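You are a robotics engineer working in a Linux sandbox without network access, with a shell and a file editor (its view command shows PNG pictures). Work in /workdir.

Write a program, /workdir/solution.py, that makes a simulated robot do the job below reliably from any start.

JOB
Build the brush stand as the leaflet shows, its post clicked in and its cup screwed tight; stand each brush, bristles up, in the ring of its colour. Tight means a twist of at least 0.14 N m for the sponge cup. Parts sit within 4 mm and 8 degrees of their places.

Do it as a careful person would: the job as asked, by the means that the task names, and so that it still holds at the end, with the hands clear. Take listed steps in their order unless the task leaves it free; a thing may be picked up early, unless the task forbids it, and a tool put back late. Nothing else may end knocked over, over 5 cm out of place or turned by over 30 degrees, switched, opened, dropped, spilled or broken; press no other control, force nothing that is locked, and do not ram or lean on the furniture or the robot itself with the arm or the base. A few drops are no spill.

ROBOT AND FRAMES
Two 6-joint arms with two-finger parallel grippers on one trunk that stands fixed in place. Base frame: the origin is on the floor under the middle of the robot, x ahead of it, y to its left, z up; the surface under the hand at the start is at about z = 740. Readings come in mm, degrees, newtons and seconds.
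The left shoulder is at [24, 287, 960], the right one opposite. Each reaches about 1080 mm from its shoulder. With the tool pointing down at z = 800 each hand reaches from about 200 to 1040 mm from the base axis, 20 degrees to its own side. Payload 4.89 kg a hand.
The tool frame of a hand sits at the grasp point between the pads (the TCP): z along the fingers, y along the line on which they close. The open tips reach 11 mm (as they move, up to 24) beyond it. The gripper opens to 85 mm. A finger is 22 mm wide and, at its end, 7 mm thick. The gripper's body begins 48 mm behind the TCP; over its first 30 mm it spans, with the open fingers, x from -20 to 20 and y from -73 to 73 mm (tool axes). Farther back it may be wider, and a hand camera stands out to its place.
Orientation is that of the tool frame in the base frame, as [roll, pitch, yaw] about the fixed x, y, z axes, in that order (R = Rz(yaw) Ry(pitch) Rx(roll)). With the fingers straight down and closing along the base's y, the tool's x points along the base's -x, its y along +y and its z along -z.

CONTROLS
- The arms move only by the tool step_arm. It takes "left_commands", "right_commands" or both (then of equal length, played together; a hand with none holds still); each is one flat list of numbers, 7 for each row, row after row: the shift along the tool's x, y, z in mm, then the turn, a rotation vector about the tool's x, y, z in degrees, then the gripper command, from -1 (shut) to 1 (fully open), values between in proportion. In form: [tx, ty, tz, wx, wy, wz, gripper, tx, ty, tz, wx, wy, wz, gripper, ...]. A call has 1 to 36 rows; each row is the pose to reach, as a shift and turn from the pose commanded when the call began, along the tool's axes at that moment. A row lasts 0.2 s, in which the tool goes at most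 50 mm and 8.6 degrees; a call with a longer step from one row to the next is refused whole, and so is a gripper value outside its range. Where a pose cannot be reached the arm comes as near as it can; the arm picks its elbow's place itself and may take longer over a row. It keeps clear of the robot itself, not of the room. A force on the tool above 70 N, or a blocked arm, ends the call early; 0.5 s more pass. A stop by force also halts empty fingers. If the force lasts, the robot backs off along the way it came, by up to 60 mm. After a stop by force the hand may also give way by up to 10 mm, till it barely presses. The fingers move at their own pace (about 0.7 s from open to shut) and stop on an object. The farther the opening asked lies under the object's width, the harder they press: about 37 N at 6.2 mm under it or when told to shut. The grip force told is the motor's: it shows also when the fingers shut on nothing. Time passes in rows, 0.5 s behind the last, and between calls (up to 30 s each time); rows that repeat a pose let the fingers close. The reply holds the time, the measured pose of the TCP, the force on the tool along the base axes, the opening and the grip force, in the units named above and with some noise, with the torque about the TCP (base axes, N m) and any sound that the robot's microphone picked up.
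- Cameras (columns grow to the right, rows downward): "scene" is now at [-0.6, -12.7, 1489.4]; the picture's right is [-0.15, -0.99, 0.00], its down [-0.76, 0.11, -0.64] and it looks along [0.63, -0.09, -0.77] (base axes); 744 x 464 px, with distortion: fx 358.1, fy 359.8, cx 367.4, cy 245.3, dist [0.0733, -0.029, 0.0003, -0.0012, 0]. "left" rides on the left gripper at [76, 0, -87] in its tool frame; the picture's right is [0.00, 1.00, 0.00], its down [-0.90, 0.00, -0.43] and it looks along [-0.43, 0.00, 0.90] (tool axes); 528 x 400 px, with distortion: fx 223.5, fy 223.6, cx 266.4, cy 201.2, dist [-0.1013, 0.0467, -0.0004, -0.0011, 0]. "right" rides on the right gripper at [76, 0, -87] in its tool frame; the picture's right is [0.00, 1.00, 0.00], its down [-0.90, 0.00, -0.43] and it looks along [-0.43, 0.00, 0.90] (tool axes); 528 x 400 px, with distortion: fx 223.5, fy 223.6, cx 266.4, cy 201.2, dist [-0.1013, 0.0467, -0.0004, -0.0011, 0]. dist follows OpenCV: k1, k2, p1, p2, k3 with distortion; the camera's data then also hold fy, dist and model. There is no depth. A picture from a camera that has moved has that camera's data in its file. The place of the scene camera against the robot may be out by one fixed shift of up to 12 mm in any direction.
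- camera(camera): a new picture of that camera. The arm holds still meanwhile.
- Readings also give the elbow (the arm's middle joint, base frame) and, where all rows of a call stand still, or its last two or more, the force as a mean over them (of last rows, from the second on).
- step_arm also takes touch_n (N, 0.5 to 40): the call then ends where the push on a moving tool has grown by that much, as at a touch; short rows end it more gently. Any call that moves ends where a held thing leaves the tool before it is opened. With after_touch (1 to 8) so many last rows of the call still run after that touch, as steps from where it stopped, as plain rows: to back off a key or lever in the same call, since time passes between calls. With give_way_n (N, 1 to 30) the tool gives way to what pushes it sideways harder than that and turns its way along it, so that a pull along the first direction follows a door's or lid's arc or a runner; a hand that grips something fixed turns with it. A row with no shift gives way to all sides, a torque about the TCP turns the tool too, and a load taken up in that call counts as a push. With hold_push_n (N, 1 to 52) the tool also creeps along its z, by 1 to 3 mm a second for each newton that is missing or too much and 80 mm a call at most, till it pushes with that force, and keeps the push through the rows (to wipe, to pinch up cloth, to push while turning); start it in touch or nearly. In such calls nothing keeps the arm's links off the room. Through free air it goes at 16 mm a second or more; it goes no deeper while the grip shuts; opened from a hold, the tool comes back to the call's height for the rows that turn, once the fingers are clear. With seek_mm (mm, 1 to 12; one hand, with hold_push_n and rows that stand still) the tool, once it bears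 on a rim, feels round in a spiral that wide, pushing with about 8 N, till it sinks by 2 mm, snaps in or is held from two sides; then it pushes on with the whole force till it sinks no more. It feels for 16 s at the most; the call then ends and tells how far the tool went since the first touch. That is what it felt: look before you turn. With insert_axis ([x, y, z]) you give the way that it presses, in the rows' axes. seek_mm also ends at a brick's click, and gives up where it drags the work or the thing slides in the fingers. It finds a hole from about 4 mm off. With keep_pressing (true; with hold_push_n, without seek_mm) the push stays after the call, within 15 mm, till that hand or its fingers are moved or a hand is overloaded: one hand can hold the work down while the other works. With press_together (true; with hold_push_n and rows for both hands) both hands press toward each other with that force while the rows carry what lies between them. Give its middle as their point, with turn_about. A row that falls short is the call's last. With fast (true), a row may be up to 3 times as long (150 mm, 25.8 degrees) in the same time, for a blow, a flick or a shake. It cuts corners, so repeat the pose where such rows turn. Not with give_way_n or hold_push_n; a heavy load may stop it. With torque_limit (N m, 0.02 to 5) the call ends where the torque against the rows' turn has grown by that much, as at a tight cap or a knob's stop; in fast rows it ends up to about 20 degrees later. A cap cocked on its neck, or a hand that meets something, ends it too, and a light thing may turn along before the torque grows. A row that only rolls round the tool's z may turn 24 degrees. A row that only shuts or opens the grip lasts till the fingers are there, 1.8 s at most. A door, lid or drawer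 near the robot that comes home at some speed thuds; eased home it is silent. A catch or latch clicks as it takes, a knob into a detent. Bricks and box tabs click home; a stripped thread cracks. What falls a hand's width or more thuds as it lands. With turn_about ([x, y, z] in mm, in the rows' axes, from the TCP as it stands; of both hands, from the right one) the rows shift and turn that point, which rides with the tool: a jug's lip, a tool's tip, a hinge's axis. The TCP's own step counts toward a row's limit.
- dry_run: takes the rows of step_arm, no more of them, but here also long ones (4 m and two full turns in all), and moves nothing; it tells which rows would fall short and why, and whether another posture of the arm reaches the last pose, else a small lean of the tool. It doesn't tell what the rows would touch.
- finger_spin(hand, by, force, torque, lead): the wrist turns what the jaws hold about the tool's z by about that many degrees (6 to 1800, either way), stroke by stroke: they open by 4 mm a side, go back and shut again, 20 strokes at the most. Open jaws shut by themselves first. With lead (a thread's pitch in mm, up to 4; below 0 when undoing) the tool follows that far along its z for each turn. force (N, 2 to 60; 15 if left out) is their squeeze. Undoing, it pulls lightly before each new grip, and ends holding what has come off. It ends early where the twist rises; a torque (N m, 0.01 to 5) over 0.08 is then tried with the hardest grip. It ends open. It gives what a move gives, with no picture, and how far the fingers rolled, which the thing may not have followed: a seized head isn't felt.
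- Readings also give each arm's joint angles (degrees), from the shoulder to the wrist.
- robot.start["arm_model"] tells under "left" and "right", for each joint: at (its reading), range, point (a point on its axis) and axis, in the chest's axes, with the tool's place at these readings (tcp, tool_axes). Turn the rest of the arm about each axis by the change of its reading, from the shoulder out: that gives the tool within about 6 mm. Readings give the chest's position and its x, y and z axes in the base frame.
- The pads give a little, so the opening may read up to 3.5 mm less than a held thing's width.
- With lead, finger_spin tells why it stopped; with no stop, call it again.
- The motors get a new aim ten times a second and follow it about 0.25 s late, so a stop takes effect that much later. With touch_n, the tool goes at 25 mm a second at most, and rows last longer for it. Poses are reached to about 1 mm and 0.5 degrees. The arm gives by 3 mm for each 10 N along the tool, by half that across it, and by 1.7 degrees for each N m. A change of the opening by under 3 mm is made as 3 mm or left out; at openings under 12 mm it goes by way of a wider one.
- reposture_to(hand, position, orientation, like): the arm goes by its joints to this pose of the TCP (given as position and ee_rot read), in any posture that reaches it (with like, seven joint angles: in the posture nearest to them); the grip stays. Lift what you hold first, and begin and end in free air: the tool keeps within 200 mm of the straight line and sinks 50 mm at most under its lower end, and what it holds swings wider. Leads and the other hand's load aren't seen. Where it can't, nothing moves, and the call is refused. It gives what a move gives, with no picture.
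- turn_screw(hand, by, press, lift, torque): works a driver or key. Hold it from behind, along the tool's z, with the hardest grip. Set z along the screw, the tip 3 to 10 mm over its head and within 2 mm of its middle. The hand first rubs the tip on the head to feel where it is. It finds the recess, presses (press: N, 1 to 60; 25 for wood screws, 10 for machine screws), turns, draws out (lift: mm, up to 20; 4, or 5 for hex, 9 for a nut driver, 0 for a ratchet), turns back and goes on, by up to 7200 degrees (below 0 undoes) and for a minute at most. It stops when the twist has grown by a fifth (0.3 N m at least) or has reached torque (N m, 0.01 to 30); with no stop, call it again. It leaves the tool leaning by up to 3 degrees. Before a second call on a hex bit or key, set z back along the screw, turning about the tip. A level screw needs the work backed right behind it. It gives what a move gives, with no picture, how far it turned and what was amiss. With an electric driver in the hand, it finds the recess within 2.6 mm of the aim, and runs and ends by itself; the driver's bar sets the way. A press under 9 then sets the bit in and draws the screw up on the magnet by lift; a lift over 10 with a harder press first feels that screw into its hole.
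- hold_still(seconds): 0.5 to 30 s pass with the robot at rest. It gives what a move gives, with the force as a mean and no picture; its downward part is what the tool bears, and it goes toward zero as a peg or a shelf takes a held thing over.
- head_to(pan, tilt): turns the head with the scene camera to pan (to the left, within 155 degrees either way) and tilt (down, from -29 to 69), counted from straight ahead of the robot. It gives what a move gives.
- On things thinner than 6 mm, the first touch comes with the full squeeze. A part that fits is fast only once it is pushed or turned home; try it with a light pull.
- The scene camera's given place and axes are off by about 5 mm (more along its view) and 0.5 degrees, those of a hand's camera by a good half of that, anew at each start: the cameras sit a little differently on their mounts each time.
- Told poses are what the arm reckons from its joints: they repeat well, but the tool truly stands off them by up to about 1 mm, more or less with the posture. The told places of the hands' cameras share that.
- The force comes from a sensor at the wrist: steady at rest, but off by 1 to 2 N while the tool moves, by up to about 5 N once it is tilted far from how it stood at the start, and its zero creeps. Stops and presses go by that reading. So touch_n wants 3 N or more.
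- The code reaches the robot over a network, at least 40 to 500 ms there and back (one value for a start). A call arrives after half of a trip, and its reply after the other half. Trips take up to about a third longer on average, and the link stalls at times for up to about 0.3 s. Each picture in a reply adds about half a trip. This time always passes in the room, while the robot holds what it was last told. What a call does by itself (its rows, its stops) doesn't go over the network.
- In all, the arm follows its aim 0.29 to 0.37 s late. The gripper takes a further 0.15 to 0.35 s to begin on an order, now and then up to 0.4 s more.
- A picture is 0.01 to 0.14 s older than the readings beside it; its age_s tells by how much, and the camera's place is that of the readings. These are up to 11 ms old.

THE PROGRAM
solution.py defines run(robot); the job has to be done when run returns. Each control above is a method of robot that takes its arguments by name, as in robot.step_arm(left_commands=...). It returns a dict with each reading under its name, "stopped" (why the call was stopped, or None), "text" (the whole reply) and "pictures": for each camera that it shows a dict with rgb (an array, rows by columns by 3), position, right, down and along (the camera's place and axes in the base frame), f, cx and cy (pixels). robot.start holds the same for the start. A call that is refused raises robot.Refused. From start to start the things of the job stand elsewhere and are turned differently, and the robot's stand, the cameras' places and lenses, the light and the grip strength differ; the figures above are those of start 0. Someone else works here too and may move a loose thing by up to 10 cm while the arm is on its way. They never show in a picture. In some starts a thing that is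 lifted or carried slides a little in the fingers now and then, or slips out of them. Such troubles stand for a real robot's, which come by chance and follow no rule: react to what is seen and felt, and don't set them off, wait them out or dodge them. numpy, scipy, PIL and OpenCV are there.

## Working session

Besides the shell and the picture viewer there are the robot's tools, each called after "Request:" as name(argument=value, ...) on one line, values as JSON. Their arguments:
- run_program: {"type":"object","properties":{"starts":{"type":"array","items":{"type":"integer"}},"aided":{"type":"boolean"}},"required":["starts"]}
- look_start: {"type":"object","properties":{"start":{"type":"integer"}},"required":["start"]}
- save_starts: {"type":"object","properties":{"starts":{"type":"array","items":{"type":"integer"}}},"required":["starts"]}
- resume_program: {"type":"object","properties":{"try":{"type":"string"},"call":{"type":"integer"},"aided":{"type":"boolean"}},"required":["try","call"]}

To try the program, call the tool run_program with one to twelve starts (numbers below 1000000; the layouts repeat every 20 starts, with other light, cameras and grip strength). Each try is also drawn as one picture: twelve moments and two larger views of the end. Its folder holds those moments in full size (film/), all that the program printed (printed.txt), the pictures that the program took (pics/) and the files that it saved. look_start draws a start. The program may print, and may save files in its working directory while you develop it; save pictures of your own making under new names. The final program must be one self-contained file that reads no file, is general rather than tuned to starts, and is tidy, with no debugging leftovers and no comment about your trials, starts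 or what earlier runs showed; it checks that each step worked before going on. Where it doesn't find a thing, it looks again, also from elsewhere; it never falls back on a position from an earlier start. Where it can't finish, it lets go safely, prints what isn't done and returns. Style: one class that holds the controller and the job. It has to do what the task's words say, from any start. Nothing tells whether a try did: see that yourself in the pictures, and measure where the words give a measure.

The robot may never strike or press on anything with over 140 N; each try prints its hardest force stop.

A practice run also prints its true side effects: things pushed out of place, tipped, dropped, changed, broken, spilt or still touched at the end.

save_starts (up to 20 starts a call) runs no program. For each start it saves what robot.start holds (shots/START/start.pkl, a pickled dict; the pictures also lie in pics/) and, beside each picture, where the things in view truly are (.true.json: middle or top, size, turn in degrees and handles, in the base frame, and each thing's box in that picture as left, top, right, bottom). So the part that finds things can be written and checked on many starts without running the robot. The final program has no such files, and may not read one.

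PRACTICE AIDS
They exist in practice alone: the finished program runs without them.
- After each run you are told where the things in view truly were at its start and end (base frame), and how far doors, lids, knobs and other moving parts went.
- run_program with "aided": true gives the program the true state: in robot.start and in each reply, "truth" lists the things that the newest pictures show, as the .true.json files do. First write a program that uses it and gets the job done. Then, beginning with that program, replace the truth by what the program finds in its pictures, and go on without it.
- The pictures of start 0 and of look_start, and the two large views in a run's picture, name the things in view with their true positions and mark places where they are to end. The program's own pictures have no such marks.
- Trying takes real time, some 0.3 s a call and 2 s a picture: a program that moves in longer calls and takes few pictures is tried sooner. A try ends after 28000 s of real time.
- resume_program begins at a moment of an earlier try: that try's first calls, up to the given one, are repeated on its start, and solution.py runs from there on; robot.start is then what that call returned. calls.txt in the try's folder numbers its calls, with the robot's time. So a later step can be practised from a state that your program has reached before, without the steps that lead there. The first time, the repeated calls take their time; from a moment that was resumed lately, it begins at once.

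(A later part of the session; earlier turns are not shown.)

```bash
cd /workdir && cat dev/wrap.py dev/sum.sh dev/ed.py dev/off.py dev/show.py dev/crop.py dev/lastview.sh dev/t10.py dev/t11.py dev/t13.py; ls; ls runs* | tail -30
```

```text
# ---- development wrapper
import pickle as _pk, time as _time, traceback as _tb, os as _os
np.set_printoptions(precision=1, suppress=True, linewidth=200)
_TN = {'post': 'gold post', 'disc': 'guide disc', 'cup': 'sponge cup', 'egg': 'blending egg', 'foot': 'marble foot', 'board': 'parts board', 'block': 'brush block'}
class Dev(BrushStand):
    def __init__(self, robot):
        super().__init__(robot); self.lf = open('log.txt', 'w'); self.n = 0; self.t0 = _time.time(); self.depth = 0; self.truth = {}; self.tag = ''
        self.note(robot.start)
    def note(self, r):
        for t in r.get('truth', []) or []: self.truth[t['name']] = (t, self.state['t'])
    def say(self, *a):
        print('%6.1f' % self.state['t'], ' ' * self.depth, *a, file=self.lf, flush=True)
    def call(self, control, **kw):
        r = super().call(control, **kw); self.note(r)
        ex = [l[:170] for l in r['text'].split('\n') if l.startswith(('heard', 'fingers', 'felt', 'seek', 'went'))]
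        h = self.h = 'left' if 'left_commands' in kw else 'right' if 'right_commands' in kw else kw.get('hand', getattr(self, 'h', 'left'))
        o = {k: v for k, v in kw.items() if 'commands' not in k and k != 'insert_axis'}
        if control != 'camera':
            S = self.state
            self.say('.', control[:4], h[0], np.array(S[h + '_position']), tool_angles(h, self.tool(h)), 'F', np.array(S[h + '_contact_force']), 'g', S[h + '_opening'], S[h + '_grasp_force'], o or '', (r['stopped'] or '').replace('the force on the tool changed by as much as was asked; the commanded pose now lies on the row', 'TOUCH' + ' ' * 99)[:110].strip(), ex or '')
            if 'seek_mm' in kw or control == 'finger_spin': self.say('   ', [l[:300] for l in r['text'].split('\n') if not l.startswith(('t:', 'left_', 'right_', 'chest', 'head'))])
        return r
    def view(self, camera, picture):
        self.n += 1
        _os.makedirs('v', exist_ok=True)
        pic = dict(picture); pic['rgb'] = cv2.imencode('.png', np.ascontiguousarray(picture['rgb']))[1]
        _pk.dump({'pic': pic, 'read': {k: v for k, v in self.state.items() if k not in ('pictures', 'text', 'arm_model')}, 'mount': self.mounts[camera], 'camera': camera, 'poses': dict(self.poses), 'done': list(self.done), 'tag': self.tag,
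                  'truth': {k: v[0] for k, v in self.truth.items() if self.state['t'] - v[1] < 1}, 'held': {h: v and (v.name, v.frame) for h, v in self.held.items()}}, open('v/%03d.pkl' % self.n, 'wb'))
        self.say('* view', self.n, camera)
        self.last = super().view(camera, picture); return self.last
    def err(self, name, frame=None):
        frame = self.poses.get(name) if frame is None else frame
        if frame is None: return 'none'
        t = [v for k, v in self.truth.items() if k == _TN.get(name, name) or (name in BRUSHES and k.startswith(name + ' '))]
        c = carry(frame, middle_of(name) + (4 * X if name in ('foot', 'disc') else 0))
        out = '%s %s yaw %.1f tilt %.1f' % (name, c, yaw_of(frame), tilt_of(frame))
        if t: out += ' | err %s yaw %.1f tilt %s%s' % (c - t[0][0]['centre'], t[0][0]['yaw'] + 90, t[0][0]['tilt'], ' (old)' if self.state['t'] - t[0][1] > 3 else '')
        return out
AID = False
def _aid(self, hand):
    h = self.held[hand]; name = h.name
    t = [v for k, v in self.truth.items() if k == _TN.get(name, name) or (name in BRUSHES and k.startswith(name + ' '))]
    if not t or self.state['t'] - t[0][1] > 1: return
    T = self.tool(hand) @ h.frame; d = t[0][0]['centre'] - carry(T, middle_of(name) + (4 * X if name == 'disc' else 0))
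    if np.linalg.norm(d) > 3.2 or 2 < t[0][0]['tilt'] < 178:
        self.say('  SLID', name, 'tool axes', d @ self.tool(hand)[:3, :3], 'tilt', t[0][0]['tilt']); self.look(OTHER[hand])
        if AID: h.frame = inverse(self.tool(hand)) @ shifted(T, d)
def _trace(name):
    inner = getattr(BrushStand, name, None)
    if inner is None: return
    def outer(self, *a, **k):
        sa = [x for x in a if isinstance(x, (str, int, float)) or (isinstance(x, list) and x and isinstance(x[0], str))]
        old = self.tag; self.tag = name + ' ' + ' '.join(map(str, sa)); self.say('>', name, *sa); self.depth += 1; t = _time.process_time()
        try:
            r = inner(self, *a, **k)
        except Exception as e:
            self.depth -= 1; self.tag = old; self.say('!', name, repr(e)); raise
        self.depth -= 1; self.tag = old
        names = [x for x in sa if isinstance(x, str) and x in SHAPES] + [y for x in sa if isinstance(x, list) for y in x]
        if name in ('find_foot', 'check_stand'): names = ['foot'] + ['disc'] * ('disc' in self.done)
        if name == 'find_brushes': names = ['block']
        if name == 'check_grip' and self.held[a[0]]:
            h = self.held[a[0]]; self.say('  held', h.frame[:3, 3], h.frame[:3, 2] * 57.3, self.err(h.name, self.tool(a[0]) @ h.frame)); _aid(self, a[0])
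        if name == 'in_place': self.say('  score %.2f' % likeness([self.last], a[1], self.seat(a[1])))
        if name == 'sightings': self.say('  ', [(round(float(s), 2), np.round(carry(f, middle_of(n))).astype(int).tolist(), int(tilt_of(f))) for s, n, f in r]); return r
        if name == 'choose_grasp': self.say('  ', [(round(w.cost, 2), tool_angles(a[0], w.tool), w.opening) for w in r or []]); names = []; 
        self.say("<", name, r if isinstance(r, (bool, np.bool_, float, list)) and name != "choose_grasp" else '', 'cpu %.1f' % (_time.process_time() - t), *[('\n' + ' ' * 12 if len(names) > 1 else '') + self.err(n) for n in names if n in self.poses])
        return r
    setattr(Dev, name, outer)
for _n in 'calibrate sightings search find measure find_foot locate find_brushes install pick choose_grasp insert check_grip check_stand click screw release in_place recover put_down inspect study fetch'.split(): _trace(_n)
def _experiment(job): job.run()
def run(robot):
    global _lk
    job = Dev(robot)
    try: _experiment(job)
    except Exception:
        job.say(_tb.format_exc()); print(_tb.format_exc()[-90:])
    _pk.dump({k: getattr(job, k) for k in ('poses', 'done', 'mounts', 'openings')}, open('end.pkl', 'wb'))
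    print('real %.0f cpu %.0f' % (_time.time() - job.t0, _time.process_time()))
#!/bin/bash
# sum.sh RUN : one compact line per start
for d in /workdir/runs/$1_start*; do echo -n "${d##*start}: "; grep -E "held \[|SLID|! install|heard|Error|'seek_mm'" $d/log.txt | grep -v "! \(pick\|fetch\|insert\|find\|check\)" | sed -e 's/  */ /g' -e 's/^ \([0-9]*\)\.[0-9] held \[[^]]*\] \[[^]]*\] \([a-z]*\)[a-z ]*\[.*| err \[ *\([^]]*\)\] yaw.*tilt \([0-9]*\).*/\2(\3 t\4)/' -e 's/\. step.*heard:/HEARD/' -e 's/\. step.*seek_mm.*/SEEK/' -e 's/! install RuntimeError//' -e 's/ t0)/)/' | grep -v "HEARD snap" | awk -F'[( )]' '/^[a-z]*\(/{if (($2*$2+$3*$3+$4*$4)<4.9 && $5!~/t[2-9]|t[0-9][0-9]/) next} {print}' | cut -c1-90 | tr '\n' ';'; echo; done
class Ed:
    def __init__(s,f): s.f='/workdir/'+f; s.c=open(s.f).read()
    def rep(s,a,b,n=1):
        assert s.c.count(a)==n,(s.c.count(a),a); s.c=s.c.replace(a,b); return s
    def method(s,name,new):
        c=s.c; i=c.index('    def %s('%name); j=min(x for x in (c.find('\n    def ',i+5),c.find('\n    # ',i+5),c.find('\n\ndef run',i)) if x>0)
        s.c=c[:i]+new.strip('\n')+('\n' if new.strip() else '')+c[j+(0 if new.strip() else 1):]; return s
    def func(s,name,new):
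        c=s.c; i=c.index('\ndef %s('%name)+1; j=c.find('\n\n\n',i); j=len(c) if j<0 else j+3
        s.c=c[:i]+(new.strip('\n')+('\n\n\n' if j<len(c) else '\n') if new.strip() else '')+c[j:]; return s
    def save(s): open(s.f,'w').write(s.c)
import sys,pickle,json,time,glob,numpy as np,cv2
np.set_printoptions(precision=2,suppress=True,linewidth=170)
exec(open('/workdir/src/a_head.py').read()+open('/workdir/src/b_see.py').read()+open('/workdir/src/c_class.py').read())
def toolpose(r,h): return pose(r[h+'_position'],Rotation.from_euler('xyz',r[h+'_ee_rot'],degrees=True).as_matrix())
def hands(r): return [(toolpose(r,h),r[h+'_opening']) for h in HANDS]
def draw(view,items,S=2,mask=True,crop=None):
    im=view.rgb.copy()
    if mask: im[...,2]+=60*(1-view.seen)
    im=cv2.resize(np.clip(im,0,255).astype(np.uint8),None,fx=S,fy=S,interpolation=cv2.INTER_CUBIC)
    for n,T in items:
        if n in('table','leaflet') or carry(inverse(view.frame),carry(T,SHAPES[n].points))[:,2].min()<10: continue
        for p in SHAPES[n].pieces:
            h=cv2.convexHull(project(view,carry(T,p.points)))
            cv2.polylines(im,[((np.clip(h,-3000,3000)+.5)*S*16-8).astype(np.int32)],True,(0,255,255),1,cv2.LINE_AA,4)
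    if crop is not None:
        c=((project(view,crop[0])+.5)*S).astype(int); r=int(crop[1]*S); im=cv2.getRectSubPix(im,(2*r,2*r),(float(c[0]),float(c[1])))
    return im[::-1,::-1].copy() if view.rgb.shape[1]==528 else im
def sheet(ims,cols,f='pics/a.png'):
    h=max(i.shape[0] for i in ims);w=max(i.shape[1] for i in ims); W=np.zeros((h*((len(ims)+cols-1)//cols),w*cols,3),np.uint8)
    for k,i in enumerate(ims): W[k//cols*h:k//cols*h+i.shape[0],k%cols*w:k%cols*w+i.shape[1]]=i
    cv2.imwrite('/workdir/'+f,W[...,::-1])
def label(im,t):
    cv2.putText(im,t,(3,14),0,.45,(0,0,0),3); cv2.putText(im,t,(3,14),0,.45,(255,255,0),1); return im
def load(run,n):
    d=pickle.load(open(sorted(glob.glob(f'/workdir/runs/{run}*'))[0]+'/v/%03d.pkl'%n,'rb')); d['pic']['rgb']=cv2.imdecode(d['pic']['rgb'],1)
    v=make_view(d['pic'],d['mount'],hands(d['read'])); v.d=d; return v
def items(v):
    return list(v.d['poses'].items())+[(x[0],toolpose(v.d['read'],h)@x[1]) for h,x in v.d['held'].items() if x]
TN = {'post': 'gold post', 'disc': 'guide disc', 'cup': 'sponge cup', 'egg': 'blending egg', 'foot': 'marble foot', 'board': 'parts board', 'block': 'brush block'}
def true_of(T,name):
    return next((t for t in T if t['name']==TN.get(name,name) or (name in BRUSHES and t['name'].startswith(name+' '))),None)
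def job_of(v):
    j=BrushStand(SimpleNamespace(start=v.d['read'])); j.poses=dict(v.d['poses']); j.done=list(v.d['done'])
    j.held={h:x and SimpleNamespace(name=x[0],frame=x[1]) for h,x in v.d['held'].items()}; return j
# show.py RUN SCALE COLS n n n  (negative scale: no overlay)
exec(open('/workdir/dev/off.py').read())
S=float(sys.argv[2]); ims=[]
for a in sys.argv[4:]:
    run,n=(a.split(':') if ':' in a else (sys.argv[1],a)); v=load(run,int(n))
    ims.append(label(draw(v,items(v) if S>0 else [],S=abs(S),mask=S>0),f"{run}:{n} {v.d['tag']}"))
sheet(ims,int(sys.argv[3]))
# crop.py RUN S R COLS name n n n : crop around a thing (held or known)
exec(open('/workdir/dev/off.py').read())
S=float(sys.argv[2]); ims=[]; name=sys.argv[5]
for a in sys.argv[6:]:
    run,n=(a.split(':') if ':' in a else (sys.argv[1],a)); v=load(run,int(n)); it=items(v); T=dict(it)[name]
    ims.append(label(draw(v,[(name,T)] if S>0 else [],S=abs(S),mask=S>0,crop=(carry(T,middle_of(name)),float(sys.argv[3]))),f"{run}:{n} {v.d['tag']}"))
sheet(ims,int(sys.argv[4]))
#!/bin/bash
# lastview.sh RUN_start pattern : view number before each line that matches
awk -v p="$2" -v r=$1 '/\* view/{v=$4} $0~p{printf "%s:%s ", r, v}' /workdir/runs/$1/log.txt
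exec(open('/workdir/dev/t7.py').read().split("if __name__")[0])
from collections import defaultdict
R=defaultdict(list)
for run,n,h in cases(sys.argv[1]):
    v=load(run,n); name,H=v.d['held'][h]; tool=toolpose(v.d['read'],h); t=true_of(list(v.d['truth'].values()),name)
    if name in BRUSHES or t is None: continue
    F=fit(v,name,tool,H); T0=tool@H; ax=np.cross(tool[:3,1],Z)
    T=truepose(t,name,T0)
    R[name].append('%4.1f,%4.1f(%4.1f,%4.1f)'%((F-T0)[:3,3]@ax,(F-T0)[2,3],(T-T0)[:3,3]@ax,(T-T0)[2,3]))
for k,x in R.items(): print(k,' '.join(x))
exec(open('/workdir/dev/t7.py').read().split("if __name__")[0])
from collections import defaultdict
def longcases(pat):
  for run in sorted(glob.glob('/workdir/runs/'+pat)):
    L=open(run+'/log.txt').read().split('\n'); last=ref=None
    for i,l in enumerate(L):
        if '* view' in l: last=int(l.split()[3])
        if '< pick' in l: ref=last
        if '> check_grip' in l and 'view' in L[i+1]: yield run.split('/')[-1],int(L[i+1].split()[3]),l.split()[-1],ref
R=defaultdict(list); rng=np.random.default_rng(0); E=[]
for run,n,h,ref in longcases(sys.argv[1]):
    d=pickle.load(open(f'/workdir/runs/{run}/v/%03d.pkl'%n,'rb')); name,H=d['held'][h]
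    if name not in BRUSHES and name!='post': continue
    v=load(run,n); r=load(run,ref); tool=toolpose(v.d['read'],h); t=true_of(list(v.d['truth'].values()),name)
    if t is None: continue
    before=(r,r.d['poses'][name]); T0=tool@H; ax=np.cross(tool[:3,1],Z); T=truepose(t,name,T0)
    F=fit_long(v,name,grip_moves(name,tool,H),before)
    R[name].append('%4.1f,%4.1f(%4.1f,%4.1f)'%((F-T0)[:3,3]@ax,(F-T0)[2,3],(T-T0)[:3,3]@ax,(T-T0)[2,3]))
    for k in range(3):
        H2=inverse(tool)@grip_moves(name,tool,H)(rng.uniform(-1,1,2)*(7,5)); G=fit_long(v,name,grip_moves(name,tool,H2),before)
        E.append(np.linalg.norm((G-F)[:3,3]))
        if E[-1]>2.5: R[name][-1]+='!%.0f'%E[-1]
for k,x in R.items(): print(k,' '.join(x))
print(np.percentile(E,(50,90,99)))
exec(open('/workdir/dev/off.py').read())
from collections import defaultdict
P=defaultdict(list);N=[];rng=np.random.default_rng(1)
def best(v,name,T):
    ac=v.frame[:3,0]*(1,1,0); fs=[shifted(T,b*ac) for b in np.arange(-2,2.1,.5)]
    return max(likeness([v],name,f) for f in fs),max(edge_share(v,name,f) for f in fs)
for run in sorted(glob.glob('/workdir/runs/020*')):
    L=open(run+'/log.txt').read().split('\n'); run=run.split('/')[-1]; cur=None;k=0
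    for l in L:
        if '> pick right' in l: cur=l.split()[-1];k=0
        if '< pick' in l or '! pick' in l: cur=None
        if cur and '* view' in l:
            v=load(run,int(l.split()[3])); T=v.d['poses'][cur]; P[cur,k].append(best(v,cur,T)); k+=1
            a=rng.uniform(0,6.3); N.append(best(v,cur,shifted(T,rng.uniform(15,40)*np.array([np.cos(a),np.sin(a),0]))))
for n in BRUSHES: print(n,[np.min(P[n,k],0).round(2).tolist() for k in range(3)])
print(np.percentile(N,(50,75,90,95),axis=0).T)
__pycache__
build.sh
dev
pics
runs
shots
solution.py
src
start0
011_start35
011_start4
011_start5
011_start8
011_start9
012_start0
012_start1
012_start17
012_start8
013_start1
014_start0
014_start1
014_start17
014_start8
015_start1
016_start17
017_start17
017_start22
017_start23
017_start8
018_start17
019_start17
020_start105
020_start106
020_start107
020_start109
020_start110
020_start111
020_start113
020_start117
```

View /workdir/start0/pics/000_scene.png

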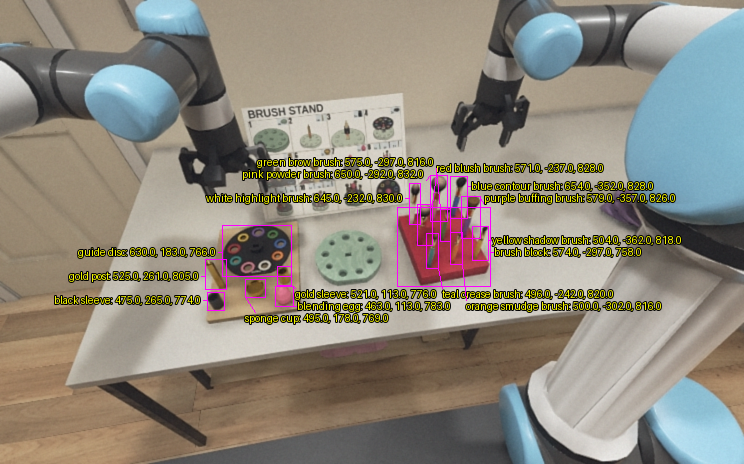

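```bash
cd /workdir && ls runs/020_start117 runs/020_start117/film; grep -n "install left cup" -A70 runs/020_start117/log.txt | cut -c1-220 | head -130
```

```text
runs/020_start117:
calls.txt
end.pkl
film
film.png
log.txt
pics
printed.txt
solution.py
v

runs/020_start117/film:
00_0s.png
01_34s.png
02_60s.png
03_99s.png
04_141s.png
05_197s.png
06_247s.png
07_342s.png
08_576s.png
09_753s.png
10_837s.png
11_955s.png
371: 250.5  > install left cup
372- 250.5   > fetch left cup
373- 250.5    > study left cup
374- 254.3     . step l [343.2 382.4 919.8] [-60.   15.2   0. ] F [0.1 0.1 0.3] g 85.2 0.1   
375- 255.8     . step l [343.3 383.1 904.5] [-60.   14.8   0.1] F [0.3 0.8 0.4] g 85.2 0.1   
376- 255.8     * view 51 left
377- 259.4     . step l [345.8 386.6 904. ] [-0.1 15.  -0.3] F [ 0.1  0.6 -0.1] g 85.2 0.1   
378- 260.8     . step l [345.8 386.7 902.9] [-0.1 15.  -0.3] F [-0.1  0.2  0.4] g 85.2 0.1   
379- 260.8     * view 52 left
380- 264.3     . step l [343.6 391.4 903. ] [60.1 15.2 -0.1] F [-0.1  0.1  0.1] g 85.2 0.0   
381- 264.3     * view 53 left
382- 264.3     > search ['cup']
383- 264.3      > sightings cup
384- 264.3         [(0.87, [342, 387, 770], 0), (0.81, [345, 387, 774], 69)]
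385- 264.3     < search [] cpu 0.2 cup [341.7 386.7 769.5] yaw -0.0 tilt 0.0 | err [-0.3 -1.3  0.5] yaw 198.0 tilt 0
386- 264.3    < study True cpu 0.4 cup [341.5 386.6 769.5] yaw -0.0 tilt 0.0 | err [-0.5 -1.4  0.5] yaw 198.0 tilt 0
387- 264.3    > pick left cup
388- 264.3     > choose_grasp left cup
389- 264.3        [(np.float64(0.03), array([15., -0.,  0.]), 65), (np.float64(0.02), array([-30.1,  -0. ,   0. ]), 65)]
390- 264.3     < choose_grasp  cpu 0.8
391- 268.7     . step l [342.  386.3 903.2] [15.1  0.1 -0.1] F [-0.3  0.4  0.4] g 65.2 0.0   
392- 270.3     . step l [342.2 386.3 853.4] [15.1  0.1 -0.1] F [-0.1  0.7  0.2] g 65.2 0.0   
393- 270.3     * view 54 left
394- 270.3     > measure cup
395- 270.3     < measure True cpu 0.0 cup [342.7 386.8 769.5] yaw 0.0 tilt 0.0 | err [ 0.7 -1.2  0.5] yaw 198.0 tilt 0
396- 273.2     . step l [342.1 386.2 818.7] [14.6 -0.  -0.2] F [-0.3  0.4  0.4] g 65.2 0.0 {'touch_n': 5}  
397- 273.2     * view 55 left
398- 273.2     > measure cup
399- 273.2     < measure True cpu 0.0 cup [340.8 386.7 769.5] yaw 0.0 tilt 0.0 | err [-1.2 -1.3  0.5] yaw 198.0 tilt 0
400- 275.9     . step l [341.1 386.6 789.5] [15.1 -0.   0.3] F [0.3 0.4 0.3] g 65.2 0.1 {'touch_n': 5}  
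401- 275.9     * view 56 left
402- 275.9     > measure cup
403- 275.9     < measure True cpu 0.1 cup [341.  386.8 769.5] yaw 0.0 tilt 0.0 | err [-1.  -1.2  0.5] yaw 198.0 tilt 0
404- 278.1     . step l [341.  386.6 789.6] [15.1 -0.   0.3] F [0.5 0.4 0.4] g 40.8 25.8   
405- 280.2     . step l [340.8 387.5 805. ] [15.2 -0.   0.3] F [ 0.3  0.6 -0.6] g 40.8 25.7 {'touch_n': 5}  
406- 280.2    < pick  cpu 1.1
407- 280.2   < fetch  cpu 1.4
408- 280.2   > insert left cup
409- 281.7    . step l [341.2 386.7 926.6] [15.1  0.2  0.3] F [ 0.1  0.3 -0.7] g 0.0 13.9  stopped in row 5 (left hand): the held thing left the tool; the commanded pose is now the measured one 
410- 281.7   ! insert RuntimeError('the cup left the fingers')
411- 281.7  ! install RuntimeError('the cup left the fingers')
412- 281.7  > recover left cup
413- 283.4   . step l [341.  386.7 986.6] [15.1  0.1  0.3] F [-0.1  0.4 -0.1] g 0.0 13.8   
414- 283.4   > find left cup
415- 285.0    . step l [341.3 386.9 990.6] [15.1  0.2  0.3] F [0.  0.5 0. ] g 85.2 0.2   
416- 287.0    . step l [211.6 276.3 989.6] [ 0.2 -0.   0.4] F [-0.1  0.4  0.1] g 85.2 0.1   
417- 287.0    * view 57 left
418- 289.4    . step l [342.  276.3 990. ] [ 0.2 -0.1  0.4] F [-0.1  0.5 -0.1] g 85.2 0.1   
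419- 290.8    . step l [340.8 276.3 989.9] [-0.3  0.  -0.2] F [0.  1.  0.2] g 85.2 0.0   
420- 290.8    * view 58 left
421- 293.5    . step l [340.3 497.  989.7] [-0.3  0.  -0.2] F [-0.2  0.1 -0.3] g 85.2 0.2   
422- 293.5    * view 59 left
423- 293.5    > sightings cup
424- 293.5       [(0.85, [339, 380, 770], 0), (0.76, [341, 384, 774], 69)]
425- 293.5    > study left cup
426- 297.6     . step l [341.4 375.9 989.4] [-60.2  15.    0.2] F [ 0.7  1.1 -0.2] g 85.2 0.2   
427- 299.2     . step l [340.6 376.3 903.4] [-60.2  15.    0.2] F [0.1 0.5 0.3] g 85.2 0.0   
428- 299.2     * view 60 left
429- 302.8     . step l [343.2 380.2 903.3] [-0.1 15.  -0.2] F [-0.8  0.7  0.1] g 85.2 0.1   
430- 302.8     * view 61 left
431- 306.3     . step l [341.4 384.7 903. ] [59.8 15.  -0.3] F [-0.2  0.3  0.3] g 85.2 0.1   
432- 306.3     * view 62 left
433- 306.3     > search ['cup']
434- 306.3      > sightings cup
435- 306.3         [(0.87, [339, 381, 770], 0), (0.82, [342, 381, 774], 69)]
436- 306.3     < search [] cpu 0.2 cup [339.1 380.7 769.5] yaw -0.0 tilt 0.0 | err [ 0.1 -1.3  0.5] yaw 201.0 tilt 0
437- 306.3    < study True cpu 0.4 cup [338.8 380.8 769.5] yaw -0.0 tilt 0.0 | err [-0.2 -1.2  0.5] yaw 201.0 tilt 0
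438- 306.3   < find  cpu 0.8 cup [338.8 380.8 769.5] yaw -0.0 tilt 0.0 | err [-0.2 -1.2  0.5] yaw 201.0 tilt 0
439- 306.3  < recover  cpu 0.9 cup [338.8 380.8 769.5] yaw -0.0 tilt 0.0 | err [-0.2 -1.2  0.5] yaw 201.0 tilt 0
440: 306.3  > install left cup
441- 306.3   > fetch left cup
442- 306.3    > study left cup
443- 310.5     . step l [341.4 378.5 902.7] [-28.3  15.1   0.2] F [0.2 0.2 0.4] g 85.2 0.1   
444- 312.5     . step l [341.2 376.3 902.7] [-60.3  15.1   0.4] F [0.  1.  0.5] g 85.2 0.1   
445- 312.5     * view 63 left
446- 316.0     . step l [343.8 381.  903.4] [ 0.1 15.  -0.2] F [0.2 0.6 0.1] g 85.2 0.0   
447- 316.0     * view 64 left
448- 319.6     . step l [341.3 385.4 902.9] [60.2 14.9 -0.3] F [ 0.  -0.2 -0.1] g 85.2 0.1   
449- 319.6     * view 65 left
450- 319.6     > search ['cup']
451- 319.6      > sightings cup
452- 319.6         [(0.88, [339, 380, 770], 0), (0.82, [343, 381, 774], 69)]
453- 319.6     < search [] cpu 0.2 cup [339.  380.4 769.5] yaw -0.0 tilt 0.0 | err [ 0.  -1.6  0.5] yaw 201.0 tilt 0
454- 319.6    < study True cpu 0.3 cup [339.2 380.8 769.5] yaw -0.0 tilt 0.0 | err [ 0.2 -1.2  0.5] yaw 201.0 tilt 0
455- 319.6    > pick left cup
456- 319.6     > choose_grasp left cup
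457- 319.6        [(np.float64(0.03), array([15., -0.,  0.]), 65), (np.float64(0.02), array([-30.1,  -0. ,   0. ]), 65)]
458- 319.6     < choose_grasp  cpu 0.7
459- 323.7     . step l [339.4 381.3 903. ] [14.9 -0.  -0.2] F [-0.2  0.1  0.4] g 65.2 0.1   
460- 325.4     . step l [339.2 380.9 853.4] [14.9 -0.  -0.2] F [-0.1  0.4  0.5] g 65.2 0.1   
461- 325.4     * view 66 left
462- 325.4     > measure cup
463- 325.4     < measure True cpu 0.0 cup [340.7 381.2 769.5] yaw 0.0 tilt 0.0 | err [ 1.7 -0.8  0.5] yaw 201.0 tilt 0
464- 328.2     . step l [341.3 380.8 819. ] [14.9 -0.  -0.2] F [-0.2  0.8  0.1] g 65.2 0.0 {'touch_n': 5}  
465- 328.2     * view 67 left
466- 328.2     > measure cup
467- 328.2     < measure True cpu 0.0 cup [338.4 380.8 769.5] yaw 0.0 tilt 0.0 | err [-0.6 -1.2  0.5] yaw 201.0 tilt 0
468- 331.0     . step l [338.6 380.8 788.2] [14.9 -0.  -0.2] F [0.2 0.3 0.1] g 65.2 0.0 {'touch_n': 5}  
469- 331.0     * view 68 left
470- 331.0     > measure cup
471- 331.0     < measure True cpu 0.0 cup [338.4 380.8 769.5] yaw 0.0 tilt 0.0 | err [-0.6 -1.2  0.5] yaw 201.0 tilt 0
472- 333.8     . step l [338.6 380.9 788.2] [14.9 -0.  -0.2] F [ 0.  -0.1 -0.1] g 40.4 26.3   
473- 335.8     . step l [338.6 380.9 804.4] [14.9 -0.  -0.2] F [ 0.   0.6 -0.9] g 40.4 25.7 {'touch_n': 5}  
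474- 335.8    < pick  cpu 0.9
475- 335.8   < fetch  cpu 1.2
476- 335.8   > insert left cup
477- 337.7    . step l [337.9 380.7 924.1] [14.9  0.1 -0.1] F [-0.1  0.5 -0.8] g 40.4 26.1   
478- 340.5    . step l [469.1  49.2 924.9] [-30.3   0.1   0.2] F [-0.4  0.6 -0.2] g 40.4 25.4   
479- 341.9    . step l [471.3  48.7 924.6] [-30.2   0.3  -0.2] F [ 0.   0.5 -0.2] g 40.4 25.9   
480- 341.9    > check_stand left
481- 341.9     * view 69 left
482- 341.9     > measure disc
483- 341.9     < measure True cpu 0.1 disc [473.7  48.8 808. ] yaw -0.1 tilt 0.0 | err [-1.3 -1.2  0. ] yaw 0.0 tilt 0
484- 341.9    < check_stand  cpu 0.2 
485-            foot [473.7  48.8 751. ] yaw -0.1 tilt 0.0 | err [-1.3 -1.2  0. ] yaw 0.0 tilt 0 
486-            disc [473.7  48.8 808. ] yaw -0.1 tilt 0.0 | err [-1.3 -1.2  0. ] yaw 0.0 tilt 0
487- 341.9    > check_grip left
488- 341.9     * view 70 left
489- 341.9      held [ 0.2  0.  32.2] [  0.   -0.  -57.3] cup [471.2  48.7 905.9] yaw -45.1 tilt 0.4 | err [-0.8  0.7 -0.1] yaw 156.0 tilt 1
490- 341.9    < check_grip  cpu 0.0
491- 344.3    . step l [469.5  48.4 907.9] [-30.2  -0.4  -0.1] F [-0.1  0.5 -0.5] g 40.4 25.4   
492- 345.8    . step l [469.6  48.4 906. ] [-30.2  -0.4  -0.1] F [0.  0.5 0. ] g 40.4 25.9   
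493- 347.2    . step l [470.4  49.4 903.9] [-30.2  -0.4  -0.1] F [-0.3  0.4 -0.2] g 40.4 25.7   
494- 348.9    . step l [470.   50.  894.3] [-30.2  -0.4  -0. ] F [-0.4  0.9  0.3] g 40.4 25.1 {'touch_n': 4} stopped in row 5 (left hand): TOUCH 
495- 348.9   < insert  cpu 0.3
496- 348.9   > screw left
497- 403.5    . fing l [470.5  49.9 892.7] [-30.   -0.    0.1] F [-0.3  0.3  0.1] g 60.4 0.1 {'hand': 'left', 'by': 720, 'force': 15, 'torque': 0.2, 'lead': 0.8}  ['fingers rolled: 720.0']
498- 403.5        ['fingers rolled: 720.0', 'strokes: 6']
499- 466.3    . fing l [470.8  49.9 891.8] [-26.8  -0.   -0.5] F [-0.3  0.3  0.4] g 60.4 0.0 {'hand': 'left', 'by': 720, 'force': 15, 'torque': 0.2, 'lead': 0.8} the twist at the wrist rose to the torque asked for ['fing
500- 466.3        ['fingers rolled: 691.0', 'strokes: 7', 'stopped: the twist at the wrist rose to the torque asked for']
```

```bash
cd /workdir && for n in post "black sleeve" disc "gold sleeve" cup egg purple green yellow red teal pink white orange blue; do echo -n "$n: "; cat runs/020_*/log.txt | grep -B1 "< in_place" | grep score >/dev/null; for f in runs/020_*/log.txt; do grep -A2 "> in_place [a-z]* $n\$" $f | grep -o "score.*" | cut -c7- | tr '\n' ' '; done; echo; done; python3 dev/t10.py '020*'; cat dev/t7.py
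```

```text
post: 0.38 0.36 0.35 0.39 0.35 0.57 0.49 0.42 
black sleeve: 0.58 0.70 0.74 0.72 0.75 0.64 0.86 0.76 
disc: 0.49 0.55 0.56 0.58 0.54 0.52 0.55 0.55 
gold sleeve: 0.34 0.29 0.18 0.55 0.32 0.41 0.35 0.31 
cup: 0.83 0.70 0.53 0.75 0.88 0.83 0.73 
egg: 0.87 0.88 0.85 0.80 0.88 0.88 0.84 
purple: 0.51 0.50 0.48 0.47 0.53 0.53 0.51 
green: 0.38 0.37 0.39 0.41 
yellow: 0.33 0.31 0.36 0.35 
red: 0.41 0.42 0.42 0.41 
teal: 0.39 0.33 0.41 0.34 
pink: 0.43 0.44 0.49 0.40 
white: 0.35 0.35 0.33 
orange: 0.39 0.35 0.37 
blue: 0.41 0.46 0.43 
post -10.7,-0.8(-2.1, 0.4) -1.6,-0.4(-0.4, 0.4) -8.7,-6.0( 1.3, 0.1) -1.5, 1.0(-1.5, 0.5) -11.8, 1.2(-0.0, 0.4)  0.4, 0.4(-0.3, 0.5)  0.8,-0.4(-0.6, 0.6) -8.6,-4.2( 1.1, 1.0)
black sleeve  0.2,-0.1(-1.2,-0.5) -0.1,-1.1(-0.9, 0.3)  0.1,-1.0( 0.2, 0.2) -0.3,-0.5( 0.1,-0.5) -0.2,-0.5(-0.2,-0.4) -0.1,-0.4( 1.0,-0.1)  2.4, 0.5( 0.4, 0.1)  1.0,-0.9( 0.2, 0.0)
disc -0.3, 0.0(-0.7,-0.6) -0.2,-0.0(-0.2, 0.2)  0.2,-0.1( 1.0, 0.1)  0.1, 0.4( 0.6,-0.3)  0.0, 0.2( 1.0,-0.1)  0.2,-0.4( 1.5, 0.1)  0.7,-0.6(-0.4,-0.2)  0.4,-1.0( 1.2,-0.7)
gold sleeve  0.5,-0.6(-0.7,-0.3)  0.6,-0.4( 0.0, 0.0)  0.7,-0.4( 1.3,-0.5) -0.9, 0.3(-0.5,-0.7)  0.4, 0.2( 0.4,-0.4)  0.1,-0.5( 1.1,-0.1)  0.7,-0.7(-0.6, 0.6)  0.8,-0.6( 0.6,-0.6)
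cup  0.1,-0.2(-1.0, 0.1)  1.2,-0.7( 1.1,-0.2)  0.2,-5.9(-1.2,-5.0)  0.2,-0.1( 0.9,-0.6) -0.1,-0.2( 0.5, 0.5)  2.2,-1.8( 0.1, 0.0)  0.9,-0.2( 1.1, 0.1)
egg -0.5,-2.0(-1.6,-0.2) -0.2,-1.0(-0.3,-0.3) -0.9,-2.0( 0.1, 0.0)  0.4, 1.7( 0.4, 2.7) -0.3,-0.8( 1.1,-0.1) -0.2,-2.6(-1.1,-0.6)  0.1, 1.4( 0.9, 2.3)
# in-hand fit test: t7.py runglob
exec(open('/workdir/dev/off.py').read())
def cases(pat):
  for run in sorted(glob.glob('/workdir/runs/'+pat)):
    L=open(run+'/log.txt').read().split('\n')
    for i,l in enumerate(L):
        if '> check_grip' in l and 'view' in L[i+1]:
            yield run.split('/')[-1],int(L[i+1].split()[3]),l.split()[-1]
def truepose(t,name,like):
    c=np.array(t['centre'],float); T=like.copy(); T[:3,3]+=c-carry(T,middle_of(name)+(4*X if name=='disc' else 0)); return T
def fit(v,name,tool,held,sp=(4,4,1.5,.3),reaches=(12,7,4,2.5,2)):
    return refine([v],name,grip_moves(name,tool,held),sp,reaches)
if __name__=='__main__':
  for run,n,h in cases(sys.argv[1]):
    v=load(run,n); name,H=v.d['held'][h]; tool=toolpose(v.d['read'],h); t=true_of(list(v.d['truth'].values()),name)
    if t is None or t['tilt']>0: continue
    T=truepose(t,name,tool@H); T[:3,:3]=turn(Z,yaw_of(T)); T=truepose(t,name,T); HT=inverse(tool)@T
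    ax=np.cross(tool[:3,1],Z); e=lambda F:'%5.1f %5.1f %4.1f|'%((F-T)[:3,3]@ax,(F-T)[2,3],tilt_of(F))
    out=e(tool@H)+e(fit(v,name,tool,H))+'  '
    for d in ((0,6,0,0),(0,-6,0,0),(0,0,6,0),(0,0,-6,0),(3,0,0,0)):
        out+=e(fit(v,name,tool,inverse(tool)@grip_moves(name,tool,HT)(d)))
    print('%-12s %3d %-12s'%(run,n,name),out)
```

```bash
cd /workdir && grep -n "install right purple" -A62 runs/020_start111/log.txt | cut -c1-200; grep -n "install left post" -A75 runs/020_start111/log.txt | tail -42| cut -c1-200
```

```text
525: 434.3  > install right purple
526- 434.3   > fetch right purple
527- 434.3    > pick right purple
528- 434.3     > choose_grasp right purple
529- 434.3        [(np.float64(0.08), array([90., 45.,  0.]), 40.0), (np.float64(0.1), array([120.,  45.,   0.]), 40.0)]
530- 434.3     < choose_grasp  cpu 1.9
531- 438.1     . step r [ 643.5 -421.  1020.7] [90.  44.9 -0.2] F [ 0.8 -0.1 -0.8] g 39.7 0.0   
532- 439.8     . step r [ 642.1 -422.2  887.2] [90.  44.9 -0.1] F [ 0.8 -0.1 -0.6] g 39.7 0.1   
533- 439.8     * view 71 right
534- 442.3     . step r [ 642.3 -397.   862.3] [90.  44.9 -0.1] F [ 0.9 -0.1 -0.5] g 39.7 0.0 {'touch_n': 5}  
535- 442.3     * view 72 right
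536- 444.7     . step r [ 643.9 -375.9  841.7] [89.5 44.9  0.6] F [ 0.7  0.  -0.2] g 39.7 0.2 {'touch_n': 5}  
537- 444.7     * view 73 right
538- 446.6     . step r [ 643.9 -376.   841.8] [89.5 44.9  0.6] F [ 0.3 -0.1  0.2] g 17.3 23.7   
539- 448.5     . step r [ 643.6 -375.6  857.8] [89.5 44.9  0.6] F [ 0.4  0.  -1.2] g 17.3 23.6 {'touch_n': 5}  
540- 448.5    < pick  cpu 2.1
541- 448.5   < fetch  cpu 2.1
542- 448.5   > insert right purple
543- 450.5    . step r [ 644.9 -375.7 1026. ] [89.5 44.9  0.6] F [ 0.1 -0.2 -1.5] g 17.3 23.6   
544- 453.2    . step r [ 735.2  -58.1 1025.4] [119.6  44.9  -0.2] F [ 1.  -0.1 -0.7] g 17.3 23.5   
545- 454.9    . step r [736.6 -58.  924.8] [119.6  44.9  -0.2] F [ 1.   0.2 -0.6] g 17.3 23.7   
546- 454.9    > check_stand right
547- 454.9     * view 74 right
548- 454.9     > measure disc
549- 454.9     < measure True cpu 0.2 disc [676.5 -49.9 808. ] yaw -0.2 tilt 0.0 | err [0.5 0.1 0. ] yaw 0.0 tilt 0
550- 454.9    < check_stand  cpu 0.2 
551-            foot [676.5 -49.9 751. ] yaw -0.2 tilt 0.0 | err [ 0.5  0.1 -0. ] yaw 0.0 tilt 0 
552-            disc [676.5 -49.9 808. ] yaw -0.2 tilt 0.0 | err [0.5 0.1 0. ] yaw 0.0 tilt 0
553- 454.9    > check_grip right
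554- 454.9     * view 75 right
555- 454.9      held [59.9  0.  75.4] [-40.4  -0.  -40.6] purple [731.3 -48.6 908.6] yaw 30.0 tilt 0.1 | err [ 0.3 -0.6 -0.4] yaw 30.0 tilt 0
556- 454.9    < check_grip  cpu 0.0
557- 457.1    . step r [738.5 -59.7 908.2] [119.6  44.9  -0.2] F [ 0.7  0.4 -0.3] g 17.3 23.9   
558- 458.4    . step r [737.2 -59.5 906.2] [119.6  44.9  -0.2] F [ 1.2  0.  -0.4] g 17.3 24.0   
559- 462.5    . step r [737.3 -59.4 891.2] [119.6  44.9  -0.2] F [ 1.2  0.7 -0.4] g 17.3 24.1 {'touch_n': 3}  
560- 465.2    . step r [737.5 -59.5 854.1] [119.6  44.9  -0.2] F [ 0.7  0.3 -1.2] g 17.3 23.5 {'touch_n': 4} stopped in row 10 (right hand): TOUCH 
561- 467.9    . step r [737.7 -59.7 841.8] [119.6  45.   -0.2] F [0.7 0.8 0.4] g 17.3 23.4 {'touch_n': 6} stopped in row 11 (right hand): TOUCH 
562- 467.9   < insert  cpu 0.4
563- 467.9   > release right
564- 469.6    . step r [737.7 -59.7 841.8] [119.6  45.   -0.2] F [ 1.   0.4 -0.1] g 40.0 0.2   
565- 471.5    . step r [760.3 -99.6 887.9] [119.6  44.9  -0.2] F [ 0.9  0.7 -1.1] g 40.0 0.0   
566- 471.5   < release  cpu 0.0
567- 471.5   > in_place right purple
568- 471.5    * view 76 right
569- 471.5     score 0.53
570- 471.5   < in_place True cpu 0.0 purple [732.5 -50.1 825.5] yaw -0.2 tilt 0.0 | err [ 0.5 -1.1 -0.5] yaw 30.0 tilt 0
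571- 471.5   > check_stand right
572- 471.5    * view 77 right
573- 471.5    > measure disc
574- 471.5    < measure True cpu 0.1 disc [676.9 -50.1 808. ] yaw -0.1 tilt 0.0 | err [ 0.9 -0.1  0. ] yaw 0.0 tilt 0
575- 471.5   < check_stand  cpu 0.2 
576-            foot [676.9 -50.1 751. ] yaw -0.1 tilt 0.0 | err [ 0.9 -0.1 -0. ] yaw 0.0 tilt 0 
577-            disc [676.9 -50.1 808. ] yaw -0.1 tilt 0.0 | err [ 0.9 -0.1  0. ] yaw 0.0 tilt 0
578- 471.5  < install  cpu 2.7 purple [732.9 -50.2 825.5] yaw -0.1 tilt 0.0 | err [ 0.9 -1.2 -0.5] yaw 30.0 tilt 0
579- 471.5  > install right green
580- 471.5   > fetch right green
581- 471.5    > pick right green
582- 471.5     > choose_grasp right green
583- 471.5        [(np.float64(0.18), array([75., 35.,  0.]), 35.0), (np.float64(0.23), array([104.9,  35. ,  -0. ]), 35.0)]
584- 471.5     < choose_grasp  cpu 1.9
585- 475.6     . step r [760.1 -99.5 956.5] [119.6  44.9  -0.2] F [ 1.1  0.2 -1.1] g 34.8 0.2   
586- 478.1     . step r [ 630.1 -349.4  956.5] [74.9 35.1  0.2] F [ 0.5  0.3 -1.3] g 34.8 0.1   
587- 479.6     . step r [ 629.3 -349.3  896.5] [75.  35.1  0.3] F [ 0.3 -0.1 -0.5] g 34.8 0.1   
123-  73.0    < pick  cpu 0.4
124-  73.0   < fetch  cpu 1.8
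125-  73.0   > insert left post
126-  74.5    . step l [621.4 268.7 917. ] [-0.   0.1  0. ] F [-0.6  0.9 -0.8] g 14.0 24.0   
127-  77.2    . step l [668.2 -49.3 916.9] [-0.   0.1  0. ] F [ 0.1  0.3 -0.8] g 14.0 23.4   
128-  78.5    . step l [670.3 -48.9 876.7] [-0.   0.1  0. ] F [-0.6  1.  -1. ] g 14.0 23.3   
129-  78.5    > check_stand left
130-  78.5     * view 17 left
131-  78.5     > measure foot
132-  78.5     < measure True cpu 0.1 foot [675.1 -49.2 751. ] yaw 0.0 tilt 0.0 | err [-0.9  0.8  0. ] yaw 0.0 tilt 0
133-  78.5    < check_stand  cpu 0.1 foot [675.1 -49.2 751. ] yaw 0.0 tilt 0.0 | err [-0.9  0.8  0. ] yaw 0.0 tilt 0
134-  78.5    > check_grip left
135-  78.5     * view 18 left
136-  78.5      held [-0.9  0.  89.7] [ -0.1  -0.  -57.3] post [671.3 -48.9 847.5] yaw -0.0 tilt 0.0 | err [ 0.3  1.1 -0.5] yaw 0.0 tilt 0
137-  78.5    < check_grip  cpu 0.0
138-  80.4    . step l [670.3 -48.9 859.5] [-0.   0.1  0. ] F [ 0.   0.6 -1. ] g 14.0 24.1   
139-  82.5    . step l [670.7 -49.2 837.1] [-0.   0.2  0. ] F [0.  0.3 0.9] g 14.0 23.7 {'touch_n': 4} stopped in row 8 (left hand): TOUCH 
140-  82.5   < insert  cpu 0.2
141-  82.5   > click left
142-  85.3    . step l [670.8 -49.1 835.8] [0.  0.2 0. ] F [-0.4  0.4  1.7] g 14.0 24.1 {'touch_n': 20} stopped in row 11 (left hand): TOUCH ['heard: snap']
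143-  86.4    . hold l [670.8 -49.1 835.8] [0.  0.2 0. ] F [-0.2  0.6  0.3] g 14.0 23.5 {'seconds': 0.5}  
144-  87.7    . step l [670.8 -49.1 835.9] [0.  0.2 0. ] F [ 0.3  0.4 -8.3] g 14.0 24.4   
145-  88.8    . hold l [670.8 -49.1 835.9] [0.  0.1 0. ] F [-0.4  0.4 -8.6] g 14.0 23.8 {'seconds': 0.5}  
146-  89.8    . hold l [670.8 -49.1 835.9] [0.  0.1 0. ] F [-0.4  0.6 -8.9] g 14.0 23.6 {'seconds': 0.5}  
147-  91.1    . step l [670.8 -49.1 835.9] [0.  0.1 0. ] F [-0.7  0.5 -3.4] g 14.0 23.2   
148-  92.2    . hold l [670.8 -49.1 835.9] [0.  0.1 0. ] F [-0.3  0.3 -3. ] g 14.0 23.5 {'seconds': 0.5}  
149-  93.6    . step l [670.8 -49.1 835.9] [0.  0.1 0. ] F [-0.6  0.3  0.1] g 14.0 23.3   
150-  94.6    . hold l [670.8 -49.1 835.9] [0.  0.2 0. ] F [-0.3  0.3  0.1] g 14.0 24.5 {'seconds': 0.5}  
151-  94.6   < click True cpu 0.0
152-  94.6   > release left
153-  96.1    . step l [670.7 -49.1 835.3] [-0.   0.2  0. ] F [-0.1  0.7  0.2] g 38.1 0.1   
154-  98.0    . step l [670.8 -49.2 900.4] [-0.   0.2  0. ] F [ 0.4  0.3 -0.2] g 38.1 0.1   
155-  98.0   < release  cpu 0.0
156-  98.0   > in_place left post
157-  98.0    * view 19 left
158-  98.0     score 0.57
159-  98.0   < in_place True cpu 0.1 post [671.1 -49.2 806.5] yaw 0.0 tilt 0.0 | err [-0.9  0.8 -0.5] yaw 0.0 tilt 0
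160-  98.0   > check_stand left
161-  98.0    * view 20 left
162-  98.0    > measure foot
163-  98.0    < measure True cpu 0.1 foot [675.2 -49.1 751. ] yaw -0.0 tilt 0.0 | err [-0.8  0.9  0. ] yaw 0.0 tilt 0
164-  98.0   < check_stand  cpu 0.1 foot [675.2 -49.1 751. ] yaw -0.0 tilt 0.0 | err [-0.8  0.9  0. ] yaw 0.0 tilt 0
```

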